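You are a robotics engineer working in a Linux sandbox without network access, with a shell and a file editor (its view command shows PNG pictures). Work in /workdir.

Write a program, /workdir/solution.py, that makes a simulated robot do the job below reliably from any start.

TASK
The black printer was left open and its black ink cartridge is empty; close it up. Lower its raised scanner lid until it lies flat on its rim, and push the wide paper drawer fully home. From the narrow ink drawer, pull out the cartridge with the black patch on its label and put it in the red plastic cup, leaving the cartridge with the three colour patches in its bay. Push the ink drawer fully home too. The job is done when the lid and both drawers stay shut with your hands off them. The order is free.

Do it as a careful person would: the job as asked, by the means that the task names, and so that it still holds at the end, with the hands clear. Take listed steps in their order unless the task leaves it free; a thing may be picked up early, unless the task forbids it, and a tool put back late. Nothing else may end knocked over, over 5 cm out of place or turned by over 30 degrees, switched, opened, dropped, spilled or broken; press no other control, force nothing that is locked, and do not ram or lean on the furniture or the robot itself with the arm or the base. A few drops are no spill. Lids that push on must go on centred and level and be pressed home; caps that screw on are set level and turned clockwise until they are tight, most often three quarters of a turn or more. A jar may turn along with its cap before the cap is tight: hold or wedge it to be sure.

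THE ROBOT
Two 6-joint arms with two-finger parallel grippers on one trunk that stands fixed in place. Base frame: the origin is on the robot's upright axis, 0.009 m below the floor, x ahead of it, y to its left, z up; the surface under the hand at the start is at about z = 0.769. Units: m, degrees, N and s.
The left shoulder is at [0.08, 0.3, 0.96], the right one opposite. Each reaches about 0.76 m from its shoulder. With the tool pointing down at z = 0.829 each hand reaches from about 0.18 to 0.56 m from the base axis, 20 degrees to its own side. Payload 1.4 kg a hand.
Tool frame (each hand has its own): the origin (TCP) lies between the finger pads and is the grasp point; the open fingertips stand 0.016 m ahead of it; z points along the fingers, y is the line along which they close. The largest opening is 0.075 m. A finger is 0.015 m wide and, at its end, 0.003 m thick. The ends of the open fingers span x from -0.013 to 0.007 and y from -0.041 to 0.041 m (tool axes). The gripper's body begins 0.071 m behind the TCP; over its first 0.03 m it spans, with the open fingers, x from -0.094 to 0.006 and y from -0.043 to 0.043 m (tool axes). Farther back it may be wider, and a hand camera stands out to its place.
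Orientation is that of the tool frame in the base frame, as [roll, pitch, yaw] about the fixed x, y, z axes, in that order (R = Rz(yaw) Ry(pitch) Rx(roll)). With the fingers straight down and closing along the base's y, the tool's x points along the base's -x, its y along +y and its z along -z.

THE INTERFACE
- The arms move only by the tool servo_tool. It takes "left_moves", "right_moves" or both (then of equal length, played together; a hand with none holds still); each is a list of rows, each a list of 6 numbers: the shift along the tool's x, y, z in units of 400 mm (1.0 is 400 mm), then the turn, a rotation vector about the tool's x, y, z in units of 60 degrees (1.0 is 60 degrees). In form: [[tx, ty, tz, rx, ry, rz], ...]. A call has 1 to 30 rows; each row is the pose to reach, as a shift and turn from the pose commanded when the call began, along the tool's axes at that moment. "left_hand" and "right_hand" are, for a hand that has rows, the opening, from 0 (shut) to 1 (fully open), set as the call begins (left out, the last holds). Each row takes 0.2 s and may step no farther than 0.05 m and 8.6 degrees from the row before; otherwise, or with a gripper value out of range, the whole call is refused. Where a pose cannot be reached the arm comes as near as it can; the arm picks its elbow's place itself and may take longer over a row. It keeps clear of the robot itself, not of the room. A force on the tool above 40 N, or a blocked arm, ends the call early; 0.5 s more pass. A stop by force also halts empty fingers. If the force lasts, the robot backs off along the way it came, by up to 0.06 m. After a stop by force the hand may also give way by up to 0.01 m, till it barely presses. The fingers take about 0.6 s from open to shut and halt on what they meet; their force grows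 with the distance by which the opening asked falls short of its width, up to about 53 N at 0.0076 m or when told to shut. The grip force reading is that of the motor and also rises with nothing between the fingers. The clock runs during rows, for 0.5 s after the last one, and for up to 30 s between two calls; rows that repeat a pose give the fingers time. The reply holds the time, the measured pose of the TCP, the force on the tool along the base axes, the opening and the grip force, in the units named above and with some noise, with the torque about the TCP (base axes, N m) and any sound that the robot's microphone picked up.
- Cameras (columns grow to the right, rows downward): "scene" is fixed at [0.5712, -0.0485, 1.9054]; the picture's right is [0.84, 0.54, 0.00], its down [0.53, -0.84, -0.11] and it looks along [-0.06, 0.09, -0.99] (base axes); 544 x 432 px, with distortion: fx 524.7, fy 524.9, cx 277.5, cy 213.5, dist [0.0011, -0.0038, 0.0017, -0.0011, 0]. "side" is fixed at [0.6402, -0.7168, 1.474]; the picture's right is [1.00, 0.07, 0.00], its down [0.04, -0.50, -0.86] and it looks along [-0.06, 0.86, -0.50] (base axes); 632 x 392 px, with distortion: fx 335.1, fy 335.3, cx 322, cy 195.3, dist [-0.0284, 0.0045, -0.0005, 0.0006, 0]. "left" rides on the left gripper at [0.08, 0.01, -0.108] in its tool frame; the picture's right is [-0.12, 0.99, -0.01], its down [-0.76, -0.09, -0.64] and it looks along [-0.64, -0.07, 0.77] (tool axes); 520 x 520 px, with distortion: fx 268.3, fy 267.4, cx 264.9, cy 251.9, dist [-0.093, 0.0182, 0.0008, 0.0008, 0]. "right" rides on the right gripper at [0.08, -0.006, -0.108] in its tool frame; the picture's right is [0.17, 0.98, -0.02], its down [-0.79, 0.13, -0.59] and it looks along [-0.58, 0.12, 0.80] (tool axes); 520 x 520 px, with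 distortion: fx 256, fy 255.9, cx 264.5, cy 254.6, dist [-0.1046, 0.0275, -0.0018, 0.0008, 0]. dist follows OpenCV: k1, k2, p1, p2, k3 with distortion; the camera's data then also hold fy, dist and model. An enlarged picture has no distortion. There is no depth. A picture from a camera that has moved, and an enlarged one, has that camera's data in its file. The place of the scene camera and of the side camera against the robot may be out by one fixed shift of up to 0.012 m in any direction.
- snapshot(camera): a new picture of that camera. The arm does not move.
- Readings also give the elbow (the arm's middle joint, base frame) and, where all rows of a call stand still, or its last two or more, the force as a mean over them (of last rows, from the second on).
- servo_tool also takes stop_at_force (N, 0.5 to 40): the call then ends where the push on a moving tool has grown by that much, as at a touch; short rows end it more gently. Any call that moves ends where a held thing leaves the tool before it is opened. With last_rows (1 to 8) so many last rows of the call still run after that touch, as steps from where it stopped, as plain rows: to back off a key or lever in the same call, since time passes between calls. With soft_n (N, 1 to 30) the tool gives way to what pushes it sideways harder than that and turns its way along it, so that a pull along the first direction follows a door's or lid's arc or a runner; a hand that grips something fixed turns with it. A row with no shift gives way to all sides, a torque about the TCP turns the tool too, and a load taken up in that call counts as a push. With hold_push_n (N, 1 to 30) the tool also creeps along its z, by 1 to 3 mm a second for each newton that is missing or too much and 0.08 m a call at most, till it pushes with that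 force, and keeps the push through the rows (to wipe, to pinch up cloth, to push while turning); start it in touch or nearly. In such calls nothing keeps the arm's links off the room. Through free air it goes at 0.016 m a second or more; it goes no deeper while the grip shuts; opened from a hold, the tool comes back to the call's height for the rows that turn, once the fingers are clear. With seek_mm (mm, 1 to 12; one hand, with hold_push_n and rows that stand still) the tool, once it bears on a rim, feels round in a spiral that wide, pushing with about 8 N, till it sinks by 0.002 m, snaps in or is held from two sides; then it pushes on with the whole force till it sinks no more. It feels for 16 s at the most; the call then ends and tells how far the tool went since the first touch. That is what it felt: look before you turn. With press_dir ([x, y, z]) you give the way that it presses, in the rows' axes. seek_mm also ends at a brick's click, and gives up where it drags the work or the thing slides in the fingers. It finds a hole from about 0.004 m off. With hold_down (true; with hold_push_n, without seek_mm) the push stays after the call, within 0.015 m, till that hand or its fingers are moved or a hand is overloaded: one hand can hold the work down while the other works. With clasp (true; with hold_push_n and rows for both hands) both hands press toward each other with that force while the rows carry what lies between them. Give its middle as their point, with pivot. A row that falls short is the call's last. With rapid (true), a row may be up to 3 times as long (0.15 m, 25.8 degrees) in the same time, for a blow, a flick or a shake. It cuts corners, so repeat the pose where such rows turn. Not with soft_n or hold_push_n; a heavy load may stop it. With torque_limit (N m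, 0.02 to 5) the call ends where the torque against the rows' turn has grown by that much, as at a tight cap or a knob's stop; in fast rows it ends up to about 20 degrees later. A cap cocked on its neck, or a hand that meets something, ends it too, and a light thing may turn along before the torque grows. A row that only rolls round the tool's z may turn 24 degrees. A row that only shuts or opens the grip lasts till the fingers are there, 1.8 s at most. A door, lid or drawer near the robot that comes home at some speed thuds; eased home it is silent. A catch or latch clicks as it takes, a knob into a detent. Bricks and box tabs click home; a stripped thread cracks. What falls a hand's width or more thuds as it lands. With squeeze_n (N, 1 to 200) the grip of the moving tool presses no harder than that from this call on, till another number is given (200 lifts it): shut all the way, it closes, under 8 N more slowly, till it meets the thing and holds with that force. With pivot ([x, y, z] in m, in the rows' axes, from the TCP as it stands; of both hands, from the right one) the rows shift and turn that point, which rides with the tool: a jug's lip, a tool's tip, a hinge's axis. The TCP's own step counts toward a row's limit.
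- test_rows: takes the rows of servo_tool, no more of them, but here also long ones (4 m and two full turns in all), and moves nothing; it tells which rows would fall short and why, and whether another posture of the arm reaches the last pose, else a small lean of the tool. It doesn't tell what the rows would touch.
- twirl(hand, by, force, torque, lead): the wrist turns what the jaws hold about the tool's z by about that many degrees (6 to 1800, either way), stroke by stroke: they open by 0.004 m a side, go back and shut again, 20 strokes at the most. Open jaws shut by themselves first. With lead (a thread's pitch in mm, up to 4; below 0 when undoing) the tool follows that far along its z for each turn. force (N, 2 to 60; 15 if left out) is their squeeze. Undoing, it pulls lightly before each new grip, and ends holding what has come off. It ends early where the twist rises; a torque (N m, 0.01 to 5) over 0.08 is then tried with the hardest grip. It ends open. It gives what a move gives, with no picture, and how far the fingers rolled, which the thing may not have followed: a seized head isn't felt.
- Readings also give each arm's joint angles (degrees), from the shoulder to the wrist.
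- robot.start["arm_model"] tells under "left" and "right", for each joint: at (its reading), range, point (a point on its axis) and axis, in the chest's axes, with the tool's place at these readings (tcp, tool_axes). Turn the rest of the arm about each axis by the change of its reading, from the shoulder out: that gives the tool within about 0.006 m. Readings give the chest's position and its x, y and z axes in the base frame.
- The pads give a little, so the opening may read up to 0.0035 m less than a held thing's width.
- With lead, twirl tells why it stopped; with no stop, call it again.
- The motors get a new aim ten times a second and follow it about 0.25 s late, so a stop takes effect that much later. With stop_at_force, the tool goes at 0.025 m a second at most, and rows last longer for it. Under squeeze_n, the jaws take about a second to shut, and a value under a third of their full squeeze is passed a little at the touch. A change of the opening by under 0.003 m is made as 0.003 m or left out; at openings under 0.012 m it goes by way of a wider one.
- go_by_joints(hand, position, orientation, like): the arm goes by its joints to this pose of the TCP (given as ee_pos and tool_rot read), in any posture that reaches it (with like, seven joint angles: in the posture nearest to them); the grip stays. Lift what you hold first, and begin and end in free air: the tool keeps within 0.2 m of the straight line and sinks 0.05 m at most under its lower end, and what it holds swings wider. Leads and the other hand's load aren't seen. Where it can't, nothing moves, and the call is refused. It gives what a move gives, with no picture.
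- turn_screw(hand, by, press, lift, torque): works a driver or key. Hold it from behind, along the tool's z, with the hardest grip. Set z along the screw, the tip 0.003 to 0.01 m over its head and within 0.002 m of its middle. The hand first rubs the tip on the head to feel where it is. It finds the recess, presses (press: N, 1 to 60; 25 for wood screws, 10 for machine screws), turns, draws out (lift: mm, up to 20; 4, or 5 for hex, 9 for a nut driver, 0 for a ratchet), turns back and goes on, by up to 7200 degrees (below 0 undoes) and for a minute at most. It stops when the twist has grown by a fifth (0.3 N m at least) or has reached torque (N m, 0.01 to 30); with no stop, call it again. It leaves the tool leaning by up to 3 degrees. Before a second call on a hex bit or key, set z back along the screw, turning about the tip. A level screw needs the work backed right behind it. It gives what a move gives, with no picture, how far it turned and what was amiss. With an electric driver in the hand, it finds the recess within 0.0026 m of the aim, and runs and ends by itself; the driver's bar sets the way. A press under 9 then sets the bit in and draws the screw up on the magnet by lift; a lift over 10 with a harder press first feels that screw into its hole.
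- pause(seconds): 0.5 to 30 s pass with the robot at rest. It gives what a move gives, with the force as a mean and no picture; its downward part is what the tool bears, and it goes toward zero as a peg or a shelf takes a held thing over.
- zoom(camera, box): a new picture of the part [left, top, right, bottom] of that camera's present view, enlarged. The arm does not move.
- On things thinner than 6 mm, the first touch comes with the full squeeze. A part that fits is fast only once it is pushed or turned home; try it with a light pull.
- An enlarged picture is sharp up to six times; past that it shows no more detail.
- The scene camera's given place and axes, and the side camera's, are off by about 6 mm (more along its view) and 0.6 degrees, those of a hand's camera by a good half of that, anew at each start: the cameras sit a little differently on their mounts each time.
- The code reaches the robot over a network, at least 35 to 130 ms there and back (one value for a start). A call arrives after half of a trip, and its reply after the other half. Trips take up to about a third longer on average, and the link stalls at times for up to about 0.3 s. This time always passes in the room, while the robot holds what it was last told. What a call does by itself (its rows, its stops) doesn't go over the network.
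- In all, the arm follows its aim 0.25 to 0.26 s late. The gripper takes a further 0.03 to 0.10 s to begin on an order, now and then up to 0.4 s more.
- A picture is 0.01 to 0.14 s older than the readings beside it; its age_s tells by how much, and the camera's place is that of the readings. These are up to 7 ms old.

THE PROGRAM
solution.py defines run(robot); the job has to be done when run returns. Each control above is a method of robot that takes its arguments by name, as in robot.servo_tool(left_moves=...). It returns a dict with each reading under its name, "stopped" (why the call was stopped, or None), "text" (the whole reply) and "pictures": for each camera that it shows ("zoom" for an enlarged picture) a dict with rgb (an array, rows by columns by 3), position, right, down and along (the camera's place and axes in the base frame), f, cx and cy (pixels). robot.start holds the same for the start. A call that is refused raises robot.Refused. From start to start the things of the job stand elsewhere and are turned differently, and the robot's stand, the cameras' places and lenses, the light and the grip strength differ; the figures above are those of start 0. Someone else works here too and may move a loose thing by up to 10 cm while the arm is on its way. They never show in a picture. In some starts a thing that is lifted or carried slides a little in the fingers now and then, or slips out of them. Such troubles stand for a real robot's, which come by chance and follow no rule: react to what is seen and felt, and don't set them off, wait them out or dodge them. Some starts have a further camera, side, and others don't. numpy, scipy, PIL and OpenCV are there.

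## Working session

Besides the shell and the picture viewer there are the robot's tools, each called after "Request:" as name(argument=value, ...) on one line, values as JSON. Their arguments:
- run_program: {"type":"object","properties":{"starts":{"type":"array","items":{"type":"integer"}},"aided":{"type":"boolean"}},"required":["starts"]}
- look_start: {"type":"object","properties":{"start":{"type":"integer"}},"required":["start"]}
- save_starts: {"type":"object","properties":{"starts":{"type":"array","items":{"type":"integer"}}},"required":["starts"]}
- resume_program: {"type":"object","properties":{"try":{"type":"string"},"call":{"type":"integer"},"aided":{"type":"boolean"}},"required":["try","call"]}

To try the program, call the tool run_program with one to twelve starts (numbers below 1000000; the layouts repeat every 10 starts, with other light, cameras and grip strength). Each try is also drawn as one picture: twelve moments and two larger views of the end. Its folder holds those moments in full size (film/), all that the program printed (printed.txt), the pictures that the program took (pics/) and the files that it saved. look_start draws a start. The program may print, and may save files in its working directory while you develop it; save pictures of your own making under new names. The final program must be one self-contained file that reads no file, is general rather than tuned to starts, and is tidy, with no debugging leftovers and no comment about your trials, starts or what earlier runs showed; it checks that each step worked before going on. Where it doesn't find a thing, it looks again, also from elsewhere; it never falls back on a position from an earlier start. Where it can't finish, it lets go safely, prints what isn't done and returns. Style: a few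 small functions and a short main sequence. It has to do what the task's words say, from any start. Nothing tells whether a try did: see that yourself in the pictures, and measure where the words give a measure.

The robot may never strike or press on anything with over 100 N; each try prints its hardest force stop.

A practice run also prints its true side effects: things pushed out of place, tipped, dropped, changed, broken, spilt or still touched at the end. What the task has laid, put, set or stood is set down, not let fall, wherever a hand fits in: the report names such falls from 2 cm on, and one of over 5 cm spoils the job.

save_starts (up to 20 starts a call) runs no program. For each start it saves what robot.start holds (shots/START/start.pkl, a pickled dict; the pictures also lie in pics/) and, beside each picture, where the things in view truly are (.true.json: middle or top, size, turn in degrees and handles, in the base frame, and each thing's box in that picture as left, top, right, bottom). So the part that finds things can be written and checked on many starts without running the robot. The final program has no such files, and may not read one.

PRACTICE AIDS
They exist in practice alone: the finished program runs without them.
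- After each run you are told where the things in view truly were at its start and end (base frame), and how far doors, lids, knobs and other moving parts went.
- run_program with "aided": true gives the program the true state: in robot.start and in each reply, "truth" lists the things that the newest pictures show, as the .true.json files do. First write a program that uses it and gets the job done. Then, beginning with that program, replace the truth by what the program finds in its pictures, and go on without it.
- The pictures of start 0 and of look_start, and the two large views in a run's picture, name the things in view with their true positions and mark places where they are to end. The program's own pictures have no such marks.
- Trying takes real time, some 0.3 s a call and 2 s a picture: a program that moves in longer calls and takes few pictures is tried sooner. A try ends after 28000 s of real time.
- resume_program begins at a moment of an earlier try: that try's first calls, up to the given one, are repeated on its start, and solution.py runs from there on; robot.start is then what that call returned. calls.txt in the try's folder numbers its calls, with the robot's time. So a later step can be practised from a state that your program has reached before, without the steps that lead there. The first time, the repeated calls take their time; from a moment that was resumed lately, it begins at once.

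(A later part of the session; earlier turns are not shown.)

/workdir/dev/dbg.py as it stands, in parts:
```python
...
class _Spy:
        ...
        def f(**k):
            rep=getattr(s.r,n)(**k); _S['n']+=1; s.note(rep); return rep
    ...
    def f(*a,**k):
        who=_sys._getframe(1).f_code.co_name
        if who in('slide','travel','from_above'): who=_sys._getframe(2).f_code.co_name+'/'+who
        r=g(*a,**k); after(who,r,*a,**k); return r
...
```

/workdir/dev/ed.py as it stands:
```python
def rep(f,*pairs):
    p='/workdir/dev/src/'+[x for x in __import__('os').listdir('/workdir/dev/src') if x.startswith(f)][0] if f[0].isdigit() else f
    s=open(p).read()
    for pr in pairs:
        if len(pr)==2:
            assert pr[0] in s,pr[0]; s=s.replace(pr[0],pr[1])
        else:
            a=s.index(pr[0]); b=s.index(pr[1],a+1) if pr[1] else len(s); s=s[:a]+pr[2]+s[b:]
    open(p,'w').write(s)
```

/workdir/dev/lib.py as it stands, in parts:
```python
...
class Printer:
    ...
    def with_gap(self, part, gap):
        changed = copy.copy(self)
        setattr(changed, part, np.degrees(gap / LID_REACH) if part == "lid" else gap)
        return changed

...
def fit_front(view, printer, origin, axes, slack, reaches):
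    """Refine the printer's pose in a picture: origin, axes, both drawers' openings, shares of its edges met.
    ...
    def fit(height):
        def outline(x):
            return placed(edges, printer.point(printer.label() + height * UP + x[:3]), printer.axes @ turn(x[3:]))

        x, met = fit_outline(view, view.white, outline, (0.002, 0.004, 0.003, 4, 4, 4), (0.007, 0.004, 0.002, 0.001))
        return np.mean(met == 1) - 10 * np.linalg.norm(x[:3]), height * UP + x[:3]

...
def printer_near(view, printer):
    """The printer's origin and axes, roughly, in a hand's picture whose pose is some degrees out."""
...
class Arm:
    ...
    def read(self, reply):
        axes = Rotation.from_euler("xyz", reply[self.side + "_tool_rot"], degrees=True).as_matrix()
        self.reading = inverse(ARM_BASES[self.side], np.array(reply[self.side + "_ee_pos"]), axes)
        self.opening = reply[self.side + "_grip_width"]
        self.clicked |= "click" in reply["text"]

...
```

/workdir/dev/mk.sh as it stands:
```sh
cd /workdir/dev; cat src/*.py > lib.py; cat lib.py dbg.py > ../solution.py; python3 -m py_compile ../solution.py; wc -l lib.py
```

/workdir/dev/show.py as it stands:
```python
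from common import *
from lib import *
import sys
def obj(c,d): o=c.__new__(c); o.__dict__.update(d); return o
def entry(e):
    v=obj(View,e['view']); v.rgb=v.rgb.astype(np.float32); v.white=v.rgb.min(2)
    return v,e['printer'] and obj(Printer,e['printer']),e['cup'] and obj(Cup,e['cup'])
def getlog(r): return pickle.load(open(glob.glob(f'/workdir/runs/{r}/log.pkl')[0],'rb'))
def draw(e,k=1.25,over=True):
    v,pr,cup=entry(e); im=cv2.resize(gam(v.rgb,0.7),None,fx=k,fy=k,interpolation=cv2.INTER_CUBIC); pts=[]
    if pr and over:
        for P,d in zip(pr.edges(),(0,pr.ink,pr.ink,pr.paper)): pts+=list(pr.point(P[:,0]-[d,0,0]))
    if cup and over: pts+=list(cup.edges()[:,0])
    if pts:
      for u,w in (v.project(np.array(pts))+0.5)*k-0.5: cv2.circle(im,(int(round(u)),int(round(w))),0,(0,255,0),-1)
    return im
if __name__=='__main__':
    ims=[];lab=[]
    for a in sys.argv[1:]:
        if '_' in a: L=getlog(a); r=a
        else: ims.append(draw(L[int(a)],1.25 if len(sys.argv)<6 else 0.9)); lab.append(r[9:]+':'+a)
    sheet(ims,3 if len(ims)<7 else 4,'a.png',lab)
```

```bash
cd /workdir/runs; for d in 026_* 027_* 021_* 020_*; do echo "== $d"; python3 - $d <<'E'
import sys,re
L=open(sys.argv[1]+'/out.txt').read().split('\n')
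o=[]
for l in L:
    m=re.search(r'(\w) press_home tip\[([^]]*)\] err\[([^]]*)\].* F([\d.]+)',l)
    if m:
        t=[float(x) for x in m[2].split()]
        if t[2]<35: o.append((m[1],t,float(m[4])))
print(o[0][0],round(o[0][1][1]),' '.join('%d/%.0f/F%.0f'%(t[0],t[2],F) for _,t,F in o[:16]))
E
done
```

```text
== 026_start45
l 103 -103/16/F0 -97/16/F0 -90/16/F0 -84/15/F1 -79/16/F1 -61/15/F2 -43/15/F2 -36/15/F2 -31/15/F1 -28/15/F2 -26/15/F3 -16/17/F4
== 027_start40
l -102 -102/19/F0 -101/8/F0 -97/10/F2 -93/10/F3 -85/14/F4 -76/21/F4 -56/20/F3 -38/18/F2 -30/16/F2 -22/17/F2
== 027_start41
r -97 -103/16/F0 -96/16/F0 -95/11/F0 -90/12/F2 -84/14/F2 -77/16/F2 -58/15/F2 -39/15/F2 -31/16/F2 -22/19/F2 -16/15/F1
== 027_start42
r -96 -92/30/F0 -82/27/F0 -74/25/F0 -56/24/F0 -38/24/F0 -30/25/F0 -24/24/F0 -16/24/F0 -9/24/F0 -5/24/F0 -4/23/F1 -4/24/F2 -3/24/F4 -3/24/F5 -2/24/F7 -2/24/F8
== 027_start43
r 101 -101/17/F0 -95/17/F0 -92/15/F0 -89/11/F1 -83/12/F2 -77/12/F2 -59/12/F2 -38/20/F2 -31/16/F2 -21/19/F2 -14/18/F1
== 027_start44
l 99 -102/15/F0 -94/15/F0 -94/7/F0 -92/8/F1 -87/12/F2 -82/14/F2 -73/17/F3 -54/18/F2 -37/16/F2 -30/16/F2 -22/17/F2 -13/18/F2
== 027_start46
l 100 -64/16/F0 -57/16/F0 -53/12/F0 -51/10/F1 -46/13/F2 -39/16/F2 -32/17/F2 -25/16/F2 -18/17/F2 -11/17/F2 -4/17/F2 2/18/F2 10/17/F2 -64/18/F0 -57/16/F0 -50/16/F0
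== 027_start47
r -96 -101/15/F0 -94/14/F0 -92/9/F0 -88/10/F1 -82/13/F2 -74/16/F2 -56/18/F2 -38/18/F2 -31/17/F2 -23/16/F2 -14/17/F2
== 027_start48
l 97 -102/14/F0 -95/15/F0 -93/13/F0 -89/13/F1 -85/13/F2 -78/14/F2 -60/15/F2 -42/16/F3 -34/16/F3 -26/14/F2 -16/17/F2
== 027_start49
l -96 -102/17/F0 -95/14/F0 -94/6/F0 -90/9/F2 -87/9/F2 -82/10/F3 -59/20/F4 -41/18/F2 -33/16/F2 -26/16/F2 -16/19/F2
== 021_start22
l -93 -101/16/F0 -95/15/F0 -93/10/F0 -89/12/F2 -81/16/F2 -62/18/F2 -45/16/F2 -38/16/F2 -30/17/F2 -21/20/F2 -15/15/F1
== 021_start23
r -90 -101/16/F0 -94/16/F0 -92/11/F0 -87/13/F1 -81/15/F2 -75/15/F2 -56/15/F2 -38/15/F2 -30/15/F2 -24/15/F2 -13/18/F2
== 021_start26
l -103 -101/19/F0 -94/17/F0 -93/9/F0 -89/13/F2 -81/16/F2 -75/16/F2 -56/18/F2 -36/18/F2 -30/17/F2 -22/19/F2 -14/19/F2
== 021_start27
l -102 -101/15/F0 -95/16/F0 -93/12/F0 -87/14/F2 -80/16/F2 -74/16/F2 -56/17/F2 -37/17/F2 -31/17/F2 -24/17/F2 -14/19/F2
== 021_start28
l 102 -103/15/F0 -96/16/F0 -93/12/F0 -90/13/F1 -86/13/F2 -80/14/F3 -63/16/F4 -43/16/F4 -36/15/F3 -27/17/F3 -16/18/F2
== 021_start29
l -90 -102/15/F0 -94/19/F0 -92/11/F0 -86/14/F1 -80/16/F2 -73/17/F2 -56/16/F2 -38/18/F2 -31/15/F2 -24/16/F2 -17/16/F2 -11/15/F2
== 021_start30
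l -103 -101/19/F0 -96/15/F0 -93/10/F0 -88/13/F2 -80/17/F2 -61/17/F2 -45/14/F2 -38/17/F2 -29/18/F2 -19/21/F2
== 021_start31
l -103 -101/17/F0 -96/15/F0 -92/12/F0 -86/16/F1 -80/15/F2 -63/15/F2 -44/17/F2 -38/16/F2 -30/16/F2 -20/20/F2 -14/14/F1
== 021_start35
l -100 -100/15/F0 -95/15/F0 -90/13/F0 -86/13/F1 -82/13/F2 -77/14/F2 -59/14/F2 -41/15/F3 -32/17/F3 -23/15/F2 -13/17/F2
== 020_start24
l -101 -103/16/F0 -96/15/F0 -94/9/F0 -88/13/F2 -83/13/F2 -76/15/F2 -56/18/F2 -38/14/F2 -32/15/F2 -25/15/F2 -15/18/F2
```

View /workdir/runs/027_start42/film.png

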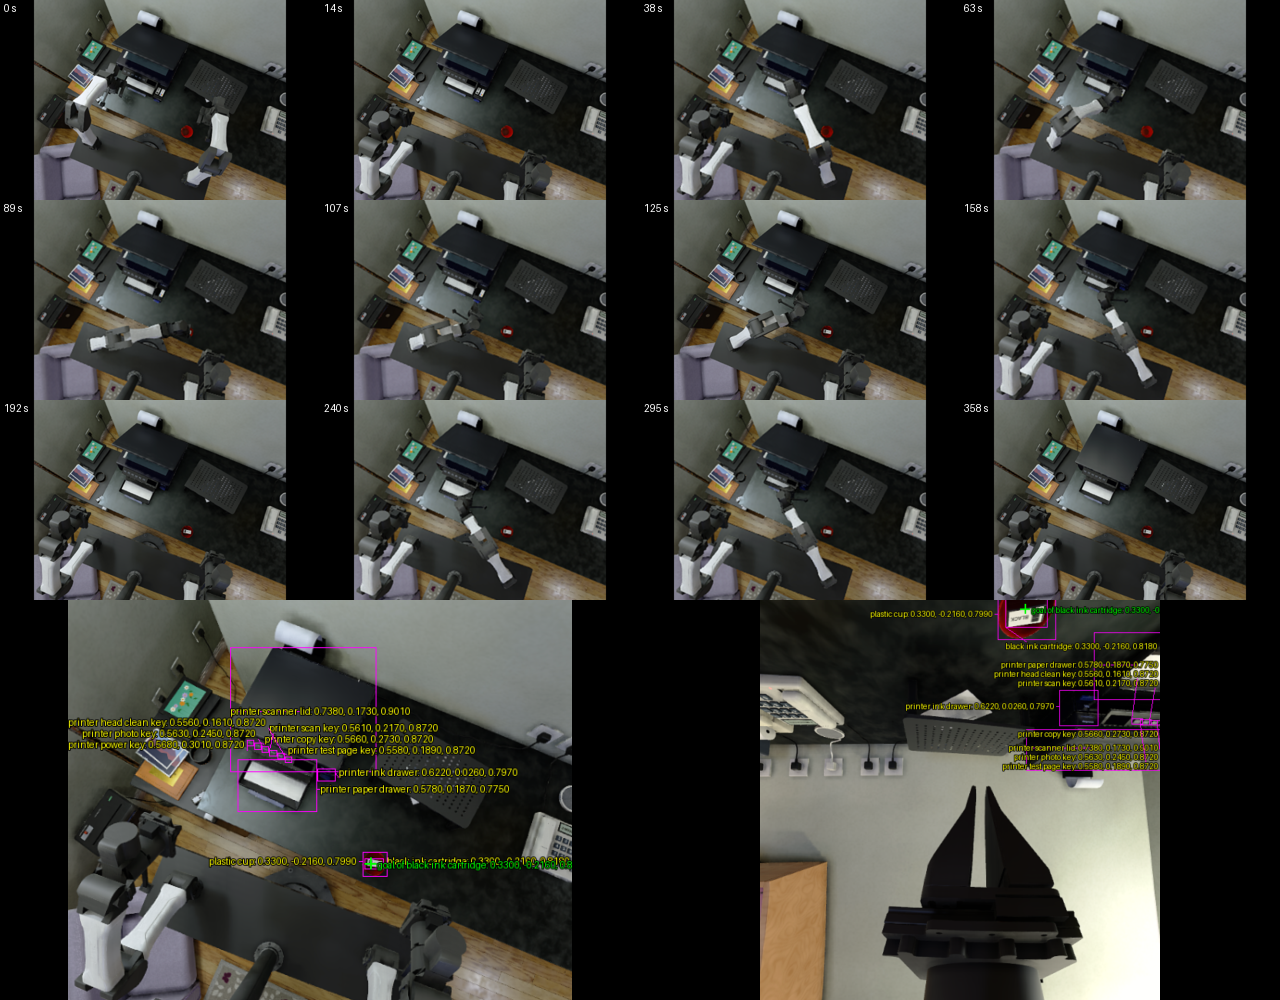

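```bash
cd /workdir/dev; python3 show.py 027_start46 5 8 9 11 13 14; sed -n 84,96p ../runs/027_start42/calls.txt | cut -c1-250
```

```text
84 133.7 s servo_tool
85 140.3 s servo_tool
86 141.1 s servo_tool
87 142.1 s servo_tool
88 143.1 s servo_tool
89 144.2 s servo_tool
90 145.1 s servo_tool
91 146.1 s servo_tool
92 147.9 s servo_tool
93 149.3 s servo_tool
94 150.7 s servo_tool
95 151.9 s servo_tool
96 153.1 s servo_tool
```

View /workdir/tmp/a.png

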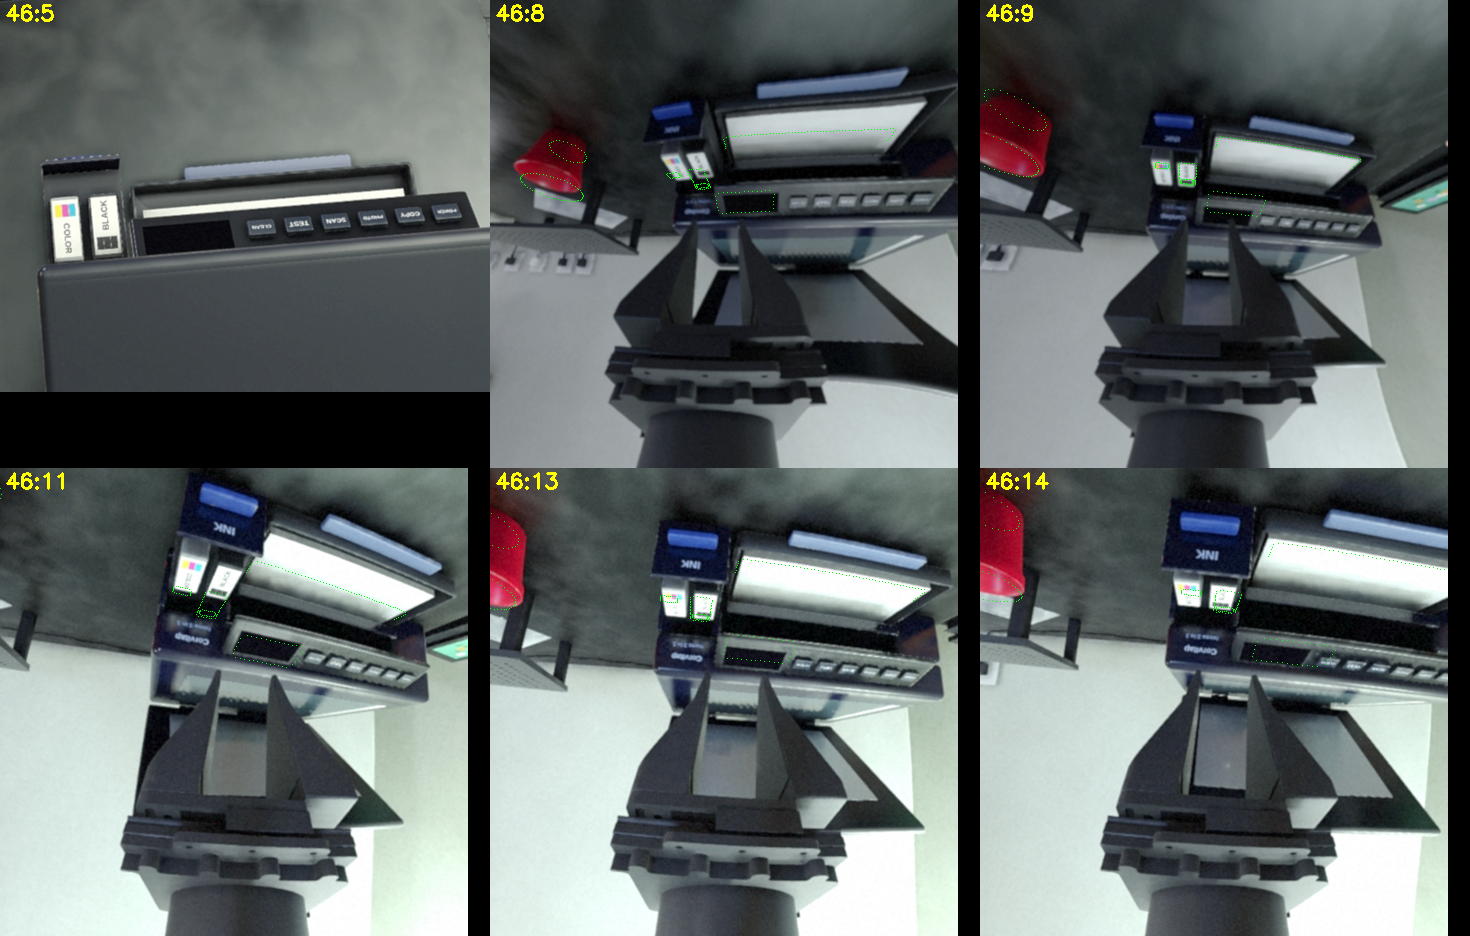

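```bash
cd /workdir/runs/027_start42; grep -n "learn\|fit \|mount" out.txt | cut -c1-170 | head -40; grep -n "looks" out.txt | cut -c1-200; sed -n "182,190p;212,218p" out.txt | cut -c1-170; cd ../../dev; python3 show.py 027_start42 0 1 $(grep "sight_printer" ../runs/027_start42/out.txt | head -4 | awk '{print $2}')
```

```text
4:  mount [2.6 1.3 0.3]
9:  mount [-0.5 0.4 3.9]
15:  fit [94.0 80.3] [1.00 1.00 0.71 1.00]
16:  fit [59.4 46.0] [0.08 1.00 1.00 1.00]
17:  fit [65.9 52.5] [0.25 1.00 1.00 1.00]
18:  fit [67.1 53.7] [0.31 1.00 1.00 1.00]
19:  fit [75.0 61.6] [0.14 1.00 1.00 1.00]
20:  fit [76.7 63.3] [0.19 1.00 1.00 1.00]
21:  fit [83.4 70.0] [0.58 1.00 1.00 1.00]
22:  fit [83.4 70.0] [0.58 1.00 1.00 1.00]
23:  fit [89.3 75.9] [0.39 1.00 1.00 1.00]
24:  fit [93.8 80.3] [1.00 1.00 1.00 1.00]
25:  fit [93.8 80.3] [1.00 1.00 1.00 1.00]
26:  fit [100.8 87.4] [0.14 1.00 1.00 1.00]
27:  fit [106.6 93.2] [0.36 1.00 1.00 1.00]
35:  fit [92.9 80.0] [1.00 1.00 1.00 1.00]
36:  learn surprise [4.3 -21.4 -0.6] [-3.3 -2.1 1.8] offs [-0.4 -0.1 -0.2 -2.3 -0.7 -2.8] shift [-3 -9 -6]
40:  fit [92.8 80.1] [0.94 1.00 1.00 1.00]
41:  learn surprise [-0.6 -0.2 0.4] [-0.2 -0.2 0.1] offs [-0.5 -0.1 -0.3 -2.4 -0.7 -2.9] shift [-4 -9 -6]
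45:  fit [93.0 80.1] [0.97 1.00 1.00 1.00]
46:  learn surprise [-0.7 -5.1 0.2] [1.0 -0.1 0.7] offs [-0.6 -0.5 -0.1 -2.0 -0.3 -3.1] shift [-4 -14 -7]
51:  fit [93.3 79.9] [0.81 0.74 1.00 0.95]
52:  learn surprise [6.4 -23.1 -14.4] [-2.7 -1.1 -0.5] offs [-0.6 0.2 0.3 0.5 -2.2 -1.3] shift [-1 -11 -11]
56:  fit [93.7 79.9] [0.83 0.74 1.00 0.92]
57:  learn surprise [-4.5 1.2 -1.3] [-0.2 -0.3 0.4] offs [-0.3 0.1 0.4 0.6 -2.4 -1.3] shift [-4 -11 -13]
61:  fit [93.6 80.0] [1.00 0.53 0.96 1.00]
62:  learn surprise [3.3 -2.4 -1.4] [0.1 -0.7 -0.1] offs [-0.4 0.1 0.3 0.5 -2.5 -1.4] shift [-2 -13 -15]
68:  fit [92.9 80.1] [1.00 1.00 1.00 1.00]
69:  learn surprise [-1.2 4.3 -0.4] [0.7 -0.5 0.4] offs [-0.4 -0.1 0.1 -2.7 -0.2 -2.8] shift [-6 -12 -5]
72:  fit [92.8 79.9] [0.97 0.98 1.00 1.00]
73:  learn surprise [-0.2 -1.8 -0.5] [0.6 -0.5 0.2] offs [-0.5 0.0 -0.1 -2.6 0.0 -2.8] shift [-7 -13 -6]
115:  fit [98.5 80.3] [1.00 0.86 1.00 1.00]
33:15 l looks/travel tip[-94.4 -108.8 161.8] err[-0.2 -1.1 0.4] dq[0.01 0.70 -0.43 -0.48 0.06 -0.13] op29.1 ft[-4 2 -0]
38:17 l looks/travel tip[-94.5 -123.4 157.5] err[0.2 -0.8 -0.8] dq[-0.06 0.42 -0.25 0.33 0.08 -0.16] op29.1 ft[-3 3 -1]
43:19 l looks/travel tip[-95.9 -87.6 163.3] err[-1.0 0.2 -1.3] dq[0.27 -0.79 0.44 -0.61 -0.44 0.35] op29.1 ft[3 -3 1]
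49:22 r looks/travel tip[-99.2 -123.1 160.7] err[2.7 2.2 1.8] dq[0.33 0.50 0.02 -0.10 -0.52 0.46] op29.2 ft[-4 -5 -2]
54:24 r looks/travel tip[-97.7 -142.9 159.1] err[1.2 -0.4 -2.8] dq[-0.06 -0.83 0.09 0.10 0.19 -0.11] op29.2 ft[4 5 1]
59:26 r looks/travel tip[-115.6 -119.7 156.9] err[-0.6 0.1 -1.3] dq[0.23 0.37 -0.04 -0.04 -0.55 0.16] op29.2 ft[-3 -4 -1]
239:181 r looks/travel tip[-121.5 -34.5 260.9] err[3.8 -4.2 0.1] dq[0.79 0.96 -1.44 0.78 -0.85 -0.06] op8.0 ft[-1 -4 -0]
  plan route 0.03 [3.32 -4.95 -3.69 -2.86 -1.09 -1.74]
123 r shut/travel tip[-99.6 -99.9 24.7] err[9.7 -3.4 8.7] dq[1.24 1.36 -0.58 0.55 -0.34 0.32] op0.0 ft[-1 -3 3]
129 r press_home tip[-92.1 -99.1 24.4] err[6.4 -2.5 8.4] dq[0.42 1.37 -0.96 1.85 0.51 0.43] op0.0 F0.0 ft[-4 -4 4] | i0.0 p137.7 l29.1 c[-208 -426 53] t1 cup[-208 -426 34
130 r press_home tip[-78.4 -99.4 24.4] err[6.8 -2.8 8.4] dq[0.45 1.34 -0.76 1.51 0.58 0.28] op0.0 F0.0 ft[-3 -3 4] | i0.0 p134.8 l29.0 c[-208 -426 53] t1 cup[-208 -426 34
131 r press_home tip[-55.1 -99.1 24.4] err[5.3 -2.6 8.4] dq[0.33 1.52 -0.86 1.16 0.42 0.03] op0.0 F0.0 ft[-4 -2 5] | i0.0 p129.6 l29.0 c[-208 -426 53] t1 cup[-208 -426 34
132 r press_home tip[-34.6 -99.8 24.0] err[2.5 -3.3 8.0] dq[0.11 1.89 -1.08 0.24 0.61 -0.69] op0.0 F0.0 ft[-6 -4 4] | i0.0 p110.0 l29.0 c[-208 -426 53] t1 cup[-208 -426 3
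133 r press_home tip[-25.8 -100.1 24.1] err[1.8 -3.6 8.1] dq[0.08 2.05 -1.13 -0.11 0.62 -1.16] op0.0 F0.0 ft[-7 -4 7] | i0.0 p101.8 l29.0 c[-208 -426 53] t1 cup[-208 -426
134 r press_home tip[-17.2 -100.6 24.0] err[1.5 -4.1 8.0] dq[0.10 2.16 -1.25 -0.20 0.60 -1.58] op0.0 F0.0 ft[-7 -4 7] | i0.0 p93.0 l29.0 c[-208 -426 53] t1 cup[-208 -426 
135 r press_home tip[-8.6 -100.5 23.9] err[1.7 -3.9 7.9] dq[0.11 2.15 -1.05 -0.59 0.55 -1.75] op0.0 F0.0 ft[-8 -5 6] | i0.0 p84.3 l28.9 c[-208 -426 53] t1 cup[-208 -426 3
  plan route 0.03 [3.32 -4.95 -3.69 -2.86 -1.09 -1.74]
152 r shut/travel tip[-99.7 -99.8 24.6] err[9.6 -3.3 8.6] dq[1.17 1.18 -0.76 1.32 -0.15 0.56] op0.0 ft[-2 -2 4] | i0.0 p142.9 l28.6 c[-208 -426 53] t1 cup[-208 -426 34] p
158 r press_home tip[-92.0 -97.3 24.3] err[7.1 -0.7 8.3] dq[0.43 1.08 -0.86 2.64 0.30 0.75] op0.0 F0.0 ft[-2 -2 2] | i0.0 p141.7 l28.6 c[-208 -426 53] t1 cup[-208 -426 34
159 r press_home tip[-78.9 -96.9 24.3] err[6.0 -0.4 8.3] dq[0.27 1.11 -0.51 1.75 0.54 0.37] op0.0 F0.0 ft[-3 -3 3] | i0.0 p138.6 l28.5 c[-208 -426 53] t1 cup[-208 -426 34
160 r press_home tip[-57.0 -96.5 24.4] err[3.9 0.0 8.4] dq[0.12 1.36 -1.08 2.07 0.19 0.76] op0.0 F0.0 ft[-4 -4 5] | i0.0 p123.3 l28.5 c[-208 -426 53] t1 cup[-208 -426 34]
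161 r press_home tip[-36.8 -97.2 24.1] err[2.2 -0.6 8.1] dq[-0.08 1.50 -0.89 1.04 0.66 0.03] op0.0 F0.0 ft[-5 -4 5] | i0.0 p103.2 l28.5 c[-208 -426 53] t1 cup[-208 -426 3
162 r press_home tip[-28.2 -97.4 23.9] err[1.6 -0.8 7.9] dq[-0.15 1.50 -1.00 1.05 0.76 0.30] op0.0 F0.0 ft[-5 -4 5] | i0.0 p94.5 l28.5 c[-208 -426 53] t1 cup[-208 -426 34
```

View /workdir/tmp/a.png

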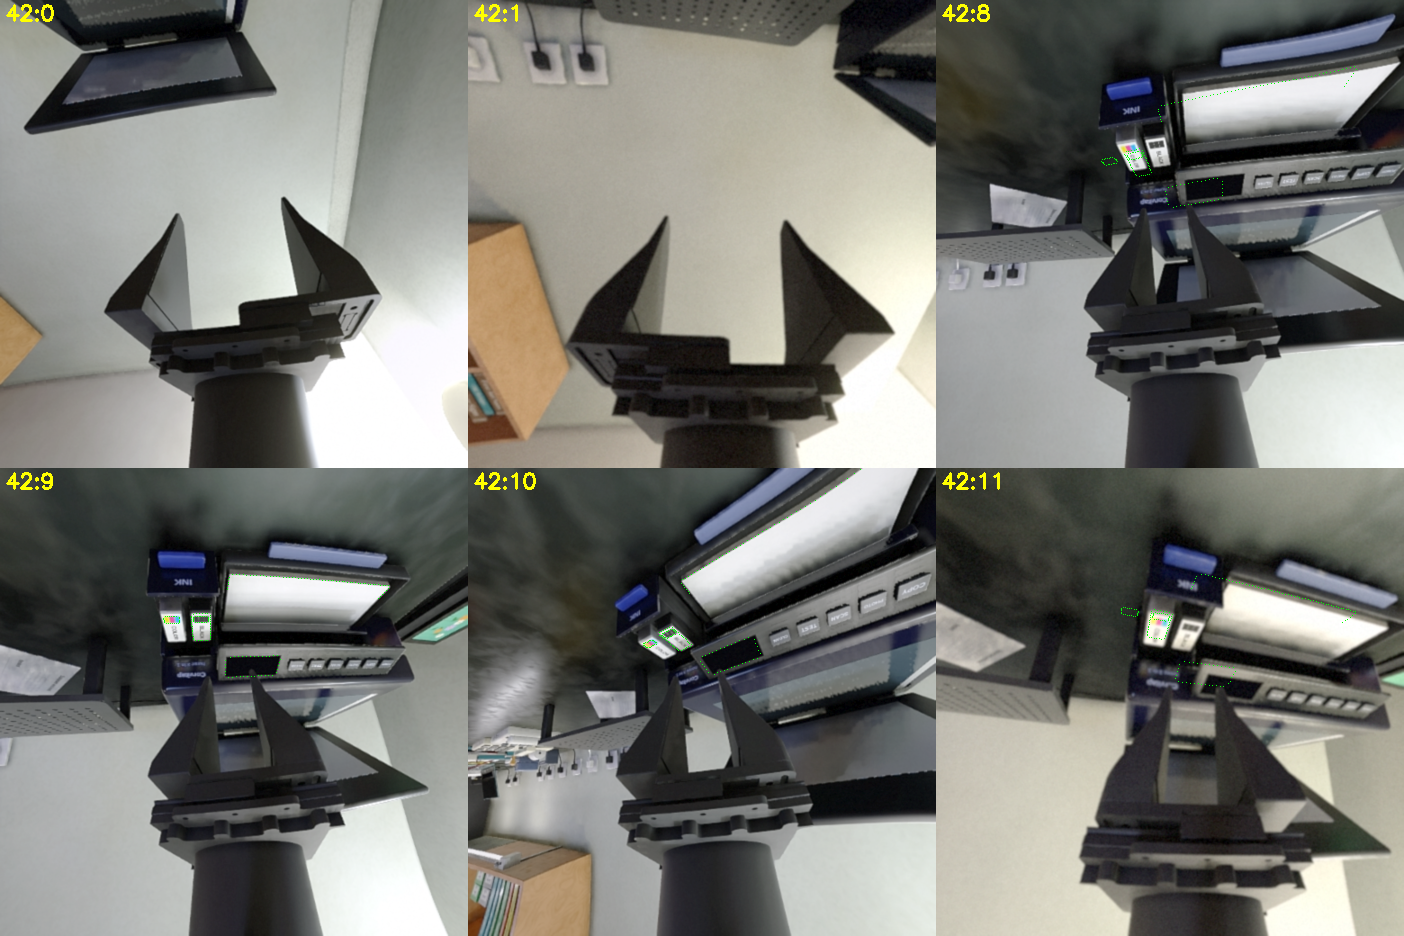

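```bash
cd /workdir/runs; cat > ../dev/uerr.py <<'E'
import sys,re,glob,numpy as np
for g in sys.argv[1:]:
  for d in sorted(glob.glob('/workdir/runs/'+g)):
    L=open(d+'/out.txt').read().split('\n'); E={'i':[],'p':[]}; A={}; tr=[]
    for l in L:
        m=re.search(r'(\w) press_home tip\[([^]]*)\] err\[([^]]*)\].* F([\d.]+).*\| i([-\d.]+) p([-\d.]+)',l)
        if m:
            t=[float(x) for x in m[2].split()]; i,p=float(m[5]),float(m[6])
            if t[2]<35 and 10<p<70: E['p'].append(t[0]+11+p); A['p']=m[1]
            if 35<t[2]<80 and 10<i<85: E['i'].append(t[0]+2+i); A['i']=m[1]
        m=re.search(r'(\w) shut/travel tip\[([^]]*)\] err\[([^]]*)\]',l)
        if m: tr.append('['+m[3]+']')
    print(d[-11:],*['%s%s %.1f'%(k,A[k],np.median(v)) for k,v in E.items() if v],*tr[:3])
E
python3 ../dev/uerr.py '02[0-7]*'; cat ../dev/t32.py
```

```text
020_start24 il -4.0 pl -4.1 [1.4 0.7 0.2] [0.6 1.7 -1.0] [0.9 0.6 2.4]
021_start22 il -3.6 pl -4.4 [-1.6 0.8 -1.6] [-3.2 1.3 -3.2] [0.4 -1.7 -1.1]
021_start23 il -2.2 pr -2.2 [-0.1 0.1 0.3] [-2.4 -2.0 -3.6] [3.0 -0.8 2.8]
021_start26 il -4.2 pl -3.5 [0.0 -0.1 0.0] [-1.1 1.1 -1.8] [0.5 1.1 2.3]
021_start27 il -2.9 pl -3.2 [-3.9 2.4 -4.5] [-1.8 1.5 -2.4] [-0.1 -2.1 2.0]
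021_start28 il -3.5 pl -5.2 [-1.3 1.3 -3.6] [2.1 -5.3 2.1] [0.5 0.5 -1.9]
021_start29 il -0.5 pl -0.4 [-1.9 -0.3 -3.4] [0.2 -0.7 1.1] [-0.6 1.1 -1.0]
021_start30 il -3.6 pl -4.1 [-0.5 -1.0 1.7] [-0.2 1.4 -2.6] [1.4 0.4 -0.0]
021_start31 il -2.2 pl -4.0 [-1.6 1.5 -0.8] [-0.9 2.7 -2.0] [0.7 1.8 0.9]
021_start35 il -0.8 pl -2.9 [-0.5 1.1 -2.2] [-2.0 3.6 -2.0] [0.5 -1.0 -1.3]
022_start11 il -3.9 pl -3.4 [-0.5 -0.4 -2.4] [-1.6 1.8 -0.9] [0.1 -0.9 -0.0]
023_start24 il -5.5 pl -5.3 [0.7 -0.8 1.9] [0.6 4.0 -1.3] [1.3 1.2 3.8]
023_start26 il -3.8 pl -3.1 [0.5 -2.7 1.4] [0.2 1.5 -3.8] [-1.2 -1.5 0.8]
023_start28 il -3.0 pl -5.0 [-0.8 0.6 -2.1] [-0.8 -1.9 -1.9] [0.5 0.5 -0.8]
024_start12 [-2.3 -1.7 -2.4] [-1.9 -1.4 -2.9] [-2.9 -1.8 -3.1]
024_start27 pl -5.5 [-2.7 0.2 -2.1] [1.8 -0.6 1.3]
024_start35 il -1.1 pl -6.5 [-0.4 0.3 -1.6] [-1.2 -3.0 -1.1] [9.1 4.4 0.7]
025_start27 pl -4.8 [-1.2 1.8 -2.5] [1.9 -0.5 2.2]
026_start45 il -0.0 pl -4.9 [-0.8 0.4 -2.7] [-1.5 -2.1 -2.7] [-0.1 -1.3 -0.2]
027_start40 il -10.6 pl -10.4 [0.3 -2.0 -0.3] [-2.6 3.3 -2.9] [1.4 -2.0 5.2]
027_start41 il -1.2 pr -4.9 [-0.2 0.5 -0.5] [-1.7 -1.1 -1.4] [-0.5 -0.1 -1.8]
027_start42 il -3.4 pr 79.3 [-2.5 2.4 -1.9] [9.9 -6.9 15.8] [9.7 -3.4 8.7]
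027_start43 il -1.6 pr -2.6 [-1.6 -0.8 0.3] [0.2 -0.8 1.3] [2.4 -1.1 0.2]
027_start44 il -5.0 pl -3.1 [0.4 -0.9 1.9] [-0.3 -0.5 0.4] [-1.8 0.1 2.2]
027_start46 il 41.0 pl 37.5 [-1.0 -0.3 -0.5] [-1.7 1.5 -3.3] [-2.3 1.7 -2.4]
027_start47 il -3.5 pr -3.3 [-1.1 1.0 -1.9] [-0.1 1.6 -1.3] [4.5 0.5 4.3]
027_start48 il -0.6 pl -3.4 [-0.9 1.7 -2.2] [-1.4 -2.0 -3.1] [0.5 -0.4 -2.0]
027_start49 il 0.8 pl -3.9 [-1.9 -0.6 -1.4] [0.4 1.1 1.0] [0.3 0.5 -0.8]
from show import *
import lib, inspect, types
src=inspect.getsource(lib.clearance).replace("def clearance","def parts").replace("return (np.min(distances, axis=0) - radii).min(axis=-1)","return np.array(distances)-radii, local")
exec(src,lib.__dict__)
def truth_printer(T):
    l=T['printer scanner lid']; h=np.array(T['printer paper drawer']['handles'][0]); o=np.array(l['pivot'])
    Q=turn(UP*heading(o-h)); pr=Printer(o-Q@HINGE,Q,T['printer ink drawer']['now'],T['printer paper drawer']['now']); pr.lid=l['now']
    return pr
def mkroom(s):
    st,T=load(s); room=Room.__new__(Room); room.printer=truth_printer(T); room.printer.seated=False
    room.cup=Cup(np.array(T['plastic cup']['centre'])-0.0345*UP)
    room.arms=[types.SimpleNamespace(base=b,side=k,sightings=[1],opening=0) for k,b in ARM_BASES.items()]
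    return room
if __name__=='__main__':
  for s in range(10):
    room=mkroom(s)
    for part in sys.argv[1:]:
        if part=='paper': room.printer.ink=0
        if part=='lid': room.printer.ink=room.printer.paper=0
        cost,x,arm=min([(*plan_push(room,a,part,st),a) for a in room.arms for st in PUSH_STRIPS_V[part]],key=lambda o:o[0])
        q=push_posture(room.printer,arm.base,part,x,0)
        D,_=lib.parts(room.printer.with_gap(part,0),room.cup,arm.base,q,hand_balls(0))
        qs=np.array([push_posture(room.printer,arm.base,part,x,g) for g in np.linspace(0,room.printer.gap(part)+LEAD_IN[part],5)])
        print(s,part[:3],arm.side[0],'%.2f'%cost,(x[:4]*(1e3,1,1,1)).round().astype(int),'jr%d'%joint_room(qs).min(),*np.minimum(D.min(1)*1e3,99).round().astype(int))
```

```bash
cd /workdir/dev; cp -r src src_v27; python3 t32.py ink paper lid | cut -c1-50 > /tmp/o1; sed -i 's/^LEAD_IN = .*/LEAD_IN = {"ink": 0.04, "paper": 0.04, "lid": 0.04}/' src/70_push.py; sh mk.sh; python3 t32.py ink paper lid | cut -c1-100 > /tmp/o2; paste <(cut -c1-44 /tmp/o1) /tmp/o2
```

```text
1326 lib.py
0 ink l 0.16 [-165   -5   72   76] jr47 21 2	0 ink l 0.16 [-165   -5   72   76] jr45 21 26 29 17 19 48 38 29 26 48 69 99 99 99 70
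0 pap l 0.21 [-102  -16   64   86] jr38 25 2	0 pap l 0.21 [-102  -16   64   86] jr38 25 26 34 20 31 80 15 18 40 19 93 99 99 99 99
0 lid l 0.31 [121  -4  38  77] jr18 22 52 37	0 lid l 0.33 [131 -17  31  73] jr15 25 57 42 99 99 99 99 99 15 99 99 99 99 99 99
1 ink l 0.17 [-165   -6   72   73] jr40 20 2	1 ink l 0.17 [-166   -1   72   86] jr42 21 33 35 18 19 48 49 43 27 46 69 99 99 99 99
1 pap r 0.21 [-98  19  65 -80] jr50 25 27 34	1 pap l 0.22 [-102  -14   63   90] jr36 25 26 33 19 31 80 16 18 40 20 92 96 99 99 99
1 lid l 0.19 [130  12  25 -65] jr23 26 56 41	1 lid l 0.20 [107  -8  28  63] jr21 25 55 40 99 99 99 99 99 15 99 99 99 99 99 99
2 ink l 0.17 [-162   -2   72   86] jr38 21 2	2 ink l 0.18 [-166   -5   72   74] jr38 21 27 29 17 19 48 37 28 25 48 69 99 99 99 99
2 pap r 0.21 [-98  18  65 -77] jr46 25 27 35	2 pap r 0.21 [-98  18  65 -77] jr44 25 27 35 18 27 80 15 14 41 18 71 99 99 99 99
2 lid l 0.25 [  5 -19  33  71] jr20 24 54 39	2 lid l 0.27 [ 19   3  38 -69] jr18 22 52 37 99 99 99 99 99 12 99 99 99 99 99 99
3 ink l 0.20 [-165   -8   68   66] jr46 19 2	3 ink l 0.21 [-162   -6   72   62] jr42 19 20 24 17 18 48 31 19 24 33 70 96 99 99 35
3 pap r 0.25 [102  17  61 -80] jr28 25 23 31	3 pap l 0.25 [-102  -15   64   75] jr46 26 24 33 18 29 79 15 17 41 18 86 83 99 99 48
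3 lid l 0.16 [160 -10  23   3] jr24 28 66 54	3 lid l 0.16 [134 -10  27  -3] jr20 26 57 42 99 99 99 99 99 16 99 99 99 99 99 99
4 ink l 0.19 [-167   -5   74   56] jr52 19 2	4 ink l 0.19 [-167   -5   74   56] jr51 19 24 29 16 18 48 30 20 23 20 71 99 99 99 24
4 pap l 0.21 [-101  -15   64   85] jr39 25 2	4 pap l 0.21 [-101  -15   64   85] jr39 25 26 34 19 31 80 15 18 41 19 90 99 99 99 68
4 lid l 0.34 [131   6  40  82] jr18 22 53 38	4 lid l 0.37 [120 -23  35  73] jr16 23 54 39 99 99 99 99 99 13 99 99 99 99 99 99
5 ink l 0.34 [-165   -1   54   90] jr26 16 3	5 ink l 0.35 [-166    2   51   95] jr27 14 36 37 23 13 44 57 94 19 65 47 64 99 99 30
5 pap l 0.44 [ 100  -19   56 -109] jr21 21 1	5 pap l 0.46 [ 101  -37   45 -140] jr25 17 11 11 99 99 99 8 31 31 12 99 87 99 99 99
5 lid l 0.18 [-160  -31   23   63] jr22 27 6	5 lid l 0.18 [101  18  31  10] jr21 25 55 40 99 99 99 99 99 15 99 99 86 99 99 99
6 ink l 0.17 [-161   -2   73   81] jr47 21 2	6 ink l 0.17 [-161   -2   73   81] jr47 21 26 28 17 19 48 42 34 26 45 70 99 99 99 67
6 pap l 0.21 [ 99   2  59 -83] jr33 26 21 28	6 pap l 0.21 [ 99   2  60 -80] jr36 25 20 27 99 99 99 17 19 39 20 99 99 99 99 99
6 lid l 0.55 [113  -1  42  59] jr15 20 50 35	6 lid l 0.57 [ 65 -13  58  88] jr11 16 46 31 99 99 99 99 99 6 99 99 99 99 99 99
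7 ink l 0.17 [-164   -2   73   84] jr44 21 3	7 ink l 0.17 [-163   -3   73   74] jr41 20 26 28 16 19 48 37 26 25 43 70 99 99 99 48
7 pap r 0.22 [-98  18  65 -79] jr50 25 28 35	7 pap r 0.22 [-98  18  65 -79] jr50 25 28 35 18 27 80 15 15 41 18 70 99 99 99 64
7 lid l 0.27 [158  -2  26 -90] jr19 27 64 51	7 lid l 0.30 [ 75 -12  30 -71] jr16 25 55 40 99 99 99 99 99 15 99 99 99 99 99 99
8 ink l 0.28 [-163   14   63  118] jr26 17 4	8 ink l 0.29 [-163   14   63  122] jr26 17 40 41 14 16 46 56 96 22 28 53 70 99 99 41
8 pap l 0.35 [102 -12  56 -97] jr27 22 19 27	8 pap l 0.37 [  97  -12   55 -102] jr21 23 16 25 99 99 99 13 22 38 19 99 65 99 99 99
8 lid l 0.17 [87 38 29 13] jr24 25 56 42 99 	8 lid l 0.17 [-135  -28   24  -11] jr19 27 58 43 99 84 99 99 99 17 99 99 99 99 99 99
9 ink l 0.19 [-162   -6   72   69] jr33 20 2	9 ink l 0.18 [-163   -7   72   71] jr31 20 22 25 17 18 48 33 24 25 43 70 99 99 99 99
9 pap l 0.22 [-97  18  65 -78] jr38 25 27 35	9 pap l 0.22 [-98  18  65 -74] jr35 25 25 34 18 27 80 15 14 41 18 74 99 99 99 99
9 lid r 0.26 [-159   54   32   65] jr37 24 7	9 lid r 0.27 [-160   57   40   -1] jr18 22 72 62 99 79 87 99 99 12 99 58 99 99 99 99
```

```bash
cd /workdir/dev; python3 - <<'E'
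from ed import rep
rep('20',('def read_labels(view','''def fit_depth(view, printer, origin, axes, slack):
    """Like fit_front where only the drawers are placed well: seeks the display at each depth behind them."""
    fits = []
    for more in np.arange(0.06, 0.105, 0.004) - printer.ink:
        guess = printer.with_gap("ink", printer.ink + more).with_gap("paper", printer.paper + more)
        fits.append(fit_front(view, guess, origin + more * axes[:, 0], axes, slack, (0.003, 0.002, 0.001)))
    return max(fits, key=lambda fit: sum(fit[-1]))


def read_labels(view'''))
E
sh mk.sh; cat > t34.py <<'E'
from show import *
from multiprocessing import Pool
import time
def one(d):
    L=getlog(d.split('/')[-1]); out=[]; t0=time.process_time()
    E=[e for e in L if e['who']=='sight_printer' and e['n']<32]
    if not E or not E[0]['T']: return ''
    ti,tp=E[0]['T']['printer ink drawer']['now'],E[0]['T']['printer paper drawer']['now']
    for e in E:
        v,pr,_=entry(e); sc=pr.ink if not out else sc
        m=0.07-pr.ink; pr=pr.with_gap('ink',pr.ink+m).with_gap('paper',pr.paper+m); pr.origin=pr.origin+m*pr.axes[:,0]
        try: o,a=printer_near(v,pr)
        except Trouble: out.append('x'); continue
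        o,a,pr.ink,pr.paper,met=fit_front(v,pr,o,a,(0.05,10,0.001,0.001),(0.009,0.005,0.003)*3+(0.001,))
        o,a,i,p,met=fit_depth(v,pr,o,a,(0.05,10,0.01,0.01))
        out.append('%.1f(%.1f)'%((i-ti)*1e3,met[0]))
    return d[-11:]+' scene %.1f | '%((sc-ti)*1e3)+' '.join(out)+' t%.0f'%(time.process_time()-t0)
if __name__=='__main__':
    D=sum([sorted(glob.glob('/workdir/runs/'+g)) for g in sys.argv[1:]],[])
    print('\n'.join(Pool(4).map(one,D)))
E
nproc; OMP_NUM_THREADS=1 python3 t34.py '02[0-7]*'
```

```text
1335 lib.py
2
020_start24 scene 1.1 | -0.4(0.9) -0.7(0.9) -0.4(0.9) -4.2(0.5) -1.0(1.0) -0.7(1.0) x t9
021_start22 scene 0.9 | -1.1(1.0) -0.7(0.9) -0.1(1.0) -0.4(0.9) -0.2(0.9) -0.7(1.0) x t9
021_start23 scene 0.1 | -1.1(1.0) -1.4(0.9) -1.0(1.0) -0.8(1.0) -0.6(0.9) -0.9(1.0) -2.8(1.0) t11
021_start26 scene 0.5 | -2.4(1.0) -1.0(1.0) -1.1(1.0) -1.2(1.0) -0.8(0.9) -1.6(1.0) -1.8(1.0) -2.0(0.9) t12
021_start27 scene -0.1 | -1.8(0.9) -1.0(0.9) -0.4(1.0) -0.1(0.5) 0.3(0.5) 20.2(0.5) -2.0(1.0) t11
021_start28 scene 0.9 | -0.9(0.9) -0.7(0.9) -0.7(1.0) -2.0(0.9) -3.4(0.8) t7
021_start29 scene 0.0 | -0.9(1.0) -0.5(0.9) -1.1(0.9) 0.4(1.0) 0.1(0.9) -1.8(1.0) -2.6(0.8) t11
021_start30 scene 0.7 | -1.2(0.9) -1.4(0.9) -1.2(1.0) -0.9(0.5) 1.1(0.8) -2.6(1.0) -0.8(1.0) -0.7(0.8) t12
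021_start31 scene 0.3 | -1.2(1.0) -1.3(1.0) -0.5(1.0) -1.0(1.0) -0.8(0.9) -1.4(1.0) x t9
021_start35 scene 0.7 | -1.1(0.9) -0.8(0.9) -0.7(0.9) -1.4(1.0) -3.4(0.9) t7
022_start11 scene 0.6 | -0.9(1.0) -0.9(0.9) -0.2(1.0) -0.7(0.9) -0.6(1.0) -0.5(0.9) -0.5(0.9) t10
023_start24 scene 1.1 | -0.4(0.9) -0.9(0.9) -0.3(0.9) -4.2(0.5) 0.0(1.0) 0.5(0.6) x t9
023_start26 scene 0.5 | -1.2(0.9) -0.8(0.9) -1.0(0.9) -1.2(1.0) -0.9(0.9) -1.7(1.0) -1.5(1.0) x t11
023_start28 scene 0.9 | -0.9(1.0) -0.6(0.9) -0.5(1.0) -1.6(0.9) -3.0(0.6) t7
024_start12 scene 0.7 | -1.0(1.0) -0.7(0.9) -1.1(1.0) -0.7(0.8) -0.4(0.9) -0.2(0.9) -1.4(0.9) t10
024_start27 scene -0.1 | -1.8(1.0) -1.0(1.0) -0.4(0.9) -4.3(0.4) 0.7(0.5) -6.6(0.5) -1.4(0.9) t10
024_start35 scene 0.7 | -1.4(0.9) -0.6(0.9) -0.7(0.9) -1.7(1.0) -2.2(0.9) t7
025_start27 scene -0.1 | -1.8(0.9) -1.0(0.9) -0.5(0.9) -0.2(0.5) 1.5(0.6) 14.7(0.6) -1.8(0.9) t10
026_start45 scene 0.7 | -0.4(0.5) -0.0(0.5) -1.2(0.9) -0.1(1.0) -1.1(0.6) t7
027_start40 scene 0.7 | -1.2(0.9) -1.2(1.0) -1.6(1.0) -0.1(0.9) -0.2(0.9) -1.0(1.0) -0.5(1.0) x t11
027_start41 scene 1.2 | -0.9(1.0) -2.6(0.9) -1.5(1.0) -0.6(1.0) 0.5(0.9) -1.1(1.0) -2.8(1.0) t11
027_start42 scene 0.5 | -1.2(1.0) -0.8(0.9) -0.3(1.0) 0.1(0.5) 1.0(0.5) 20.0(0.4) -2.5(1.0) t10
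027_start43 scene 0.4 | -1.1(1.0) -1.4(0.9) -0.5(1.0) -0.4(0.9) -0.5(0.8) -0.9(0.9) -1.7(0.9) t10
027_start44 scene 0.7 | -0.9(0.9) -1.0(1.0) 0.8(0.9) -0.9(1.0) -1.1(0.9) -1.5(1.0) x t9
027_start46 scene -35.9 | -1.1(1.0) -1.6(0.5) -1.2(0.5) -1.2(1.0) -0.3(1.0) -1.1(1.0) -1.5(1.0) -1.6(0.8) t12
027_start47 scene 0.9 | -0.9(1.0) -0.7(0.9) -0.3(1.0) -0.5(1.0) -0.9(0.9) -1.1(0.9) -1.4(1.0) x t9
027_start48 scene 0.8 | -0.4(0.9) 0.1(0.9) 0.4(0.9) -1.0(1.0) -0.9(0.7) t7
027_start49 scene 1.1 | -4.4(0.5) 0.6(0.9) -1.5(0.9) 0.1(1.0) 0.3(1.0) -1.0(1.0) -0.5(0.8) t10
```

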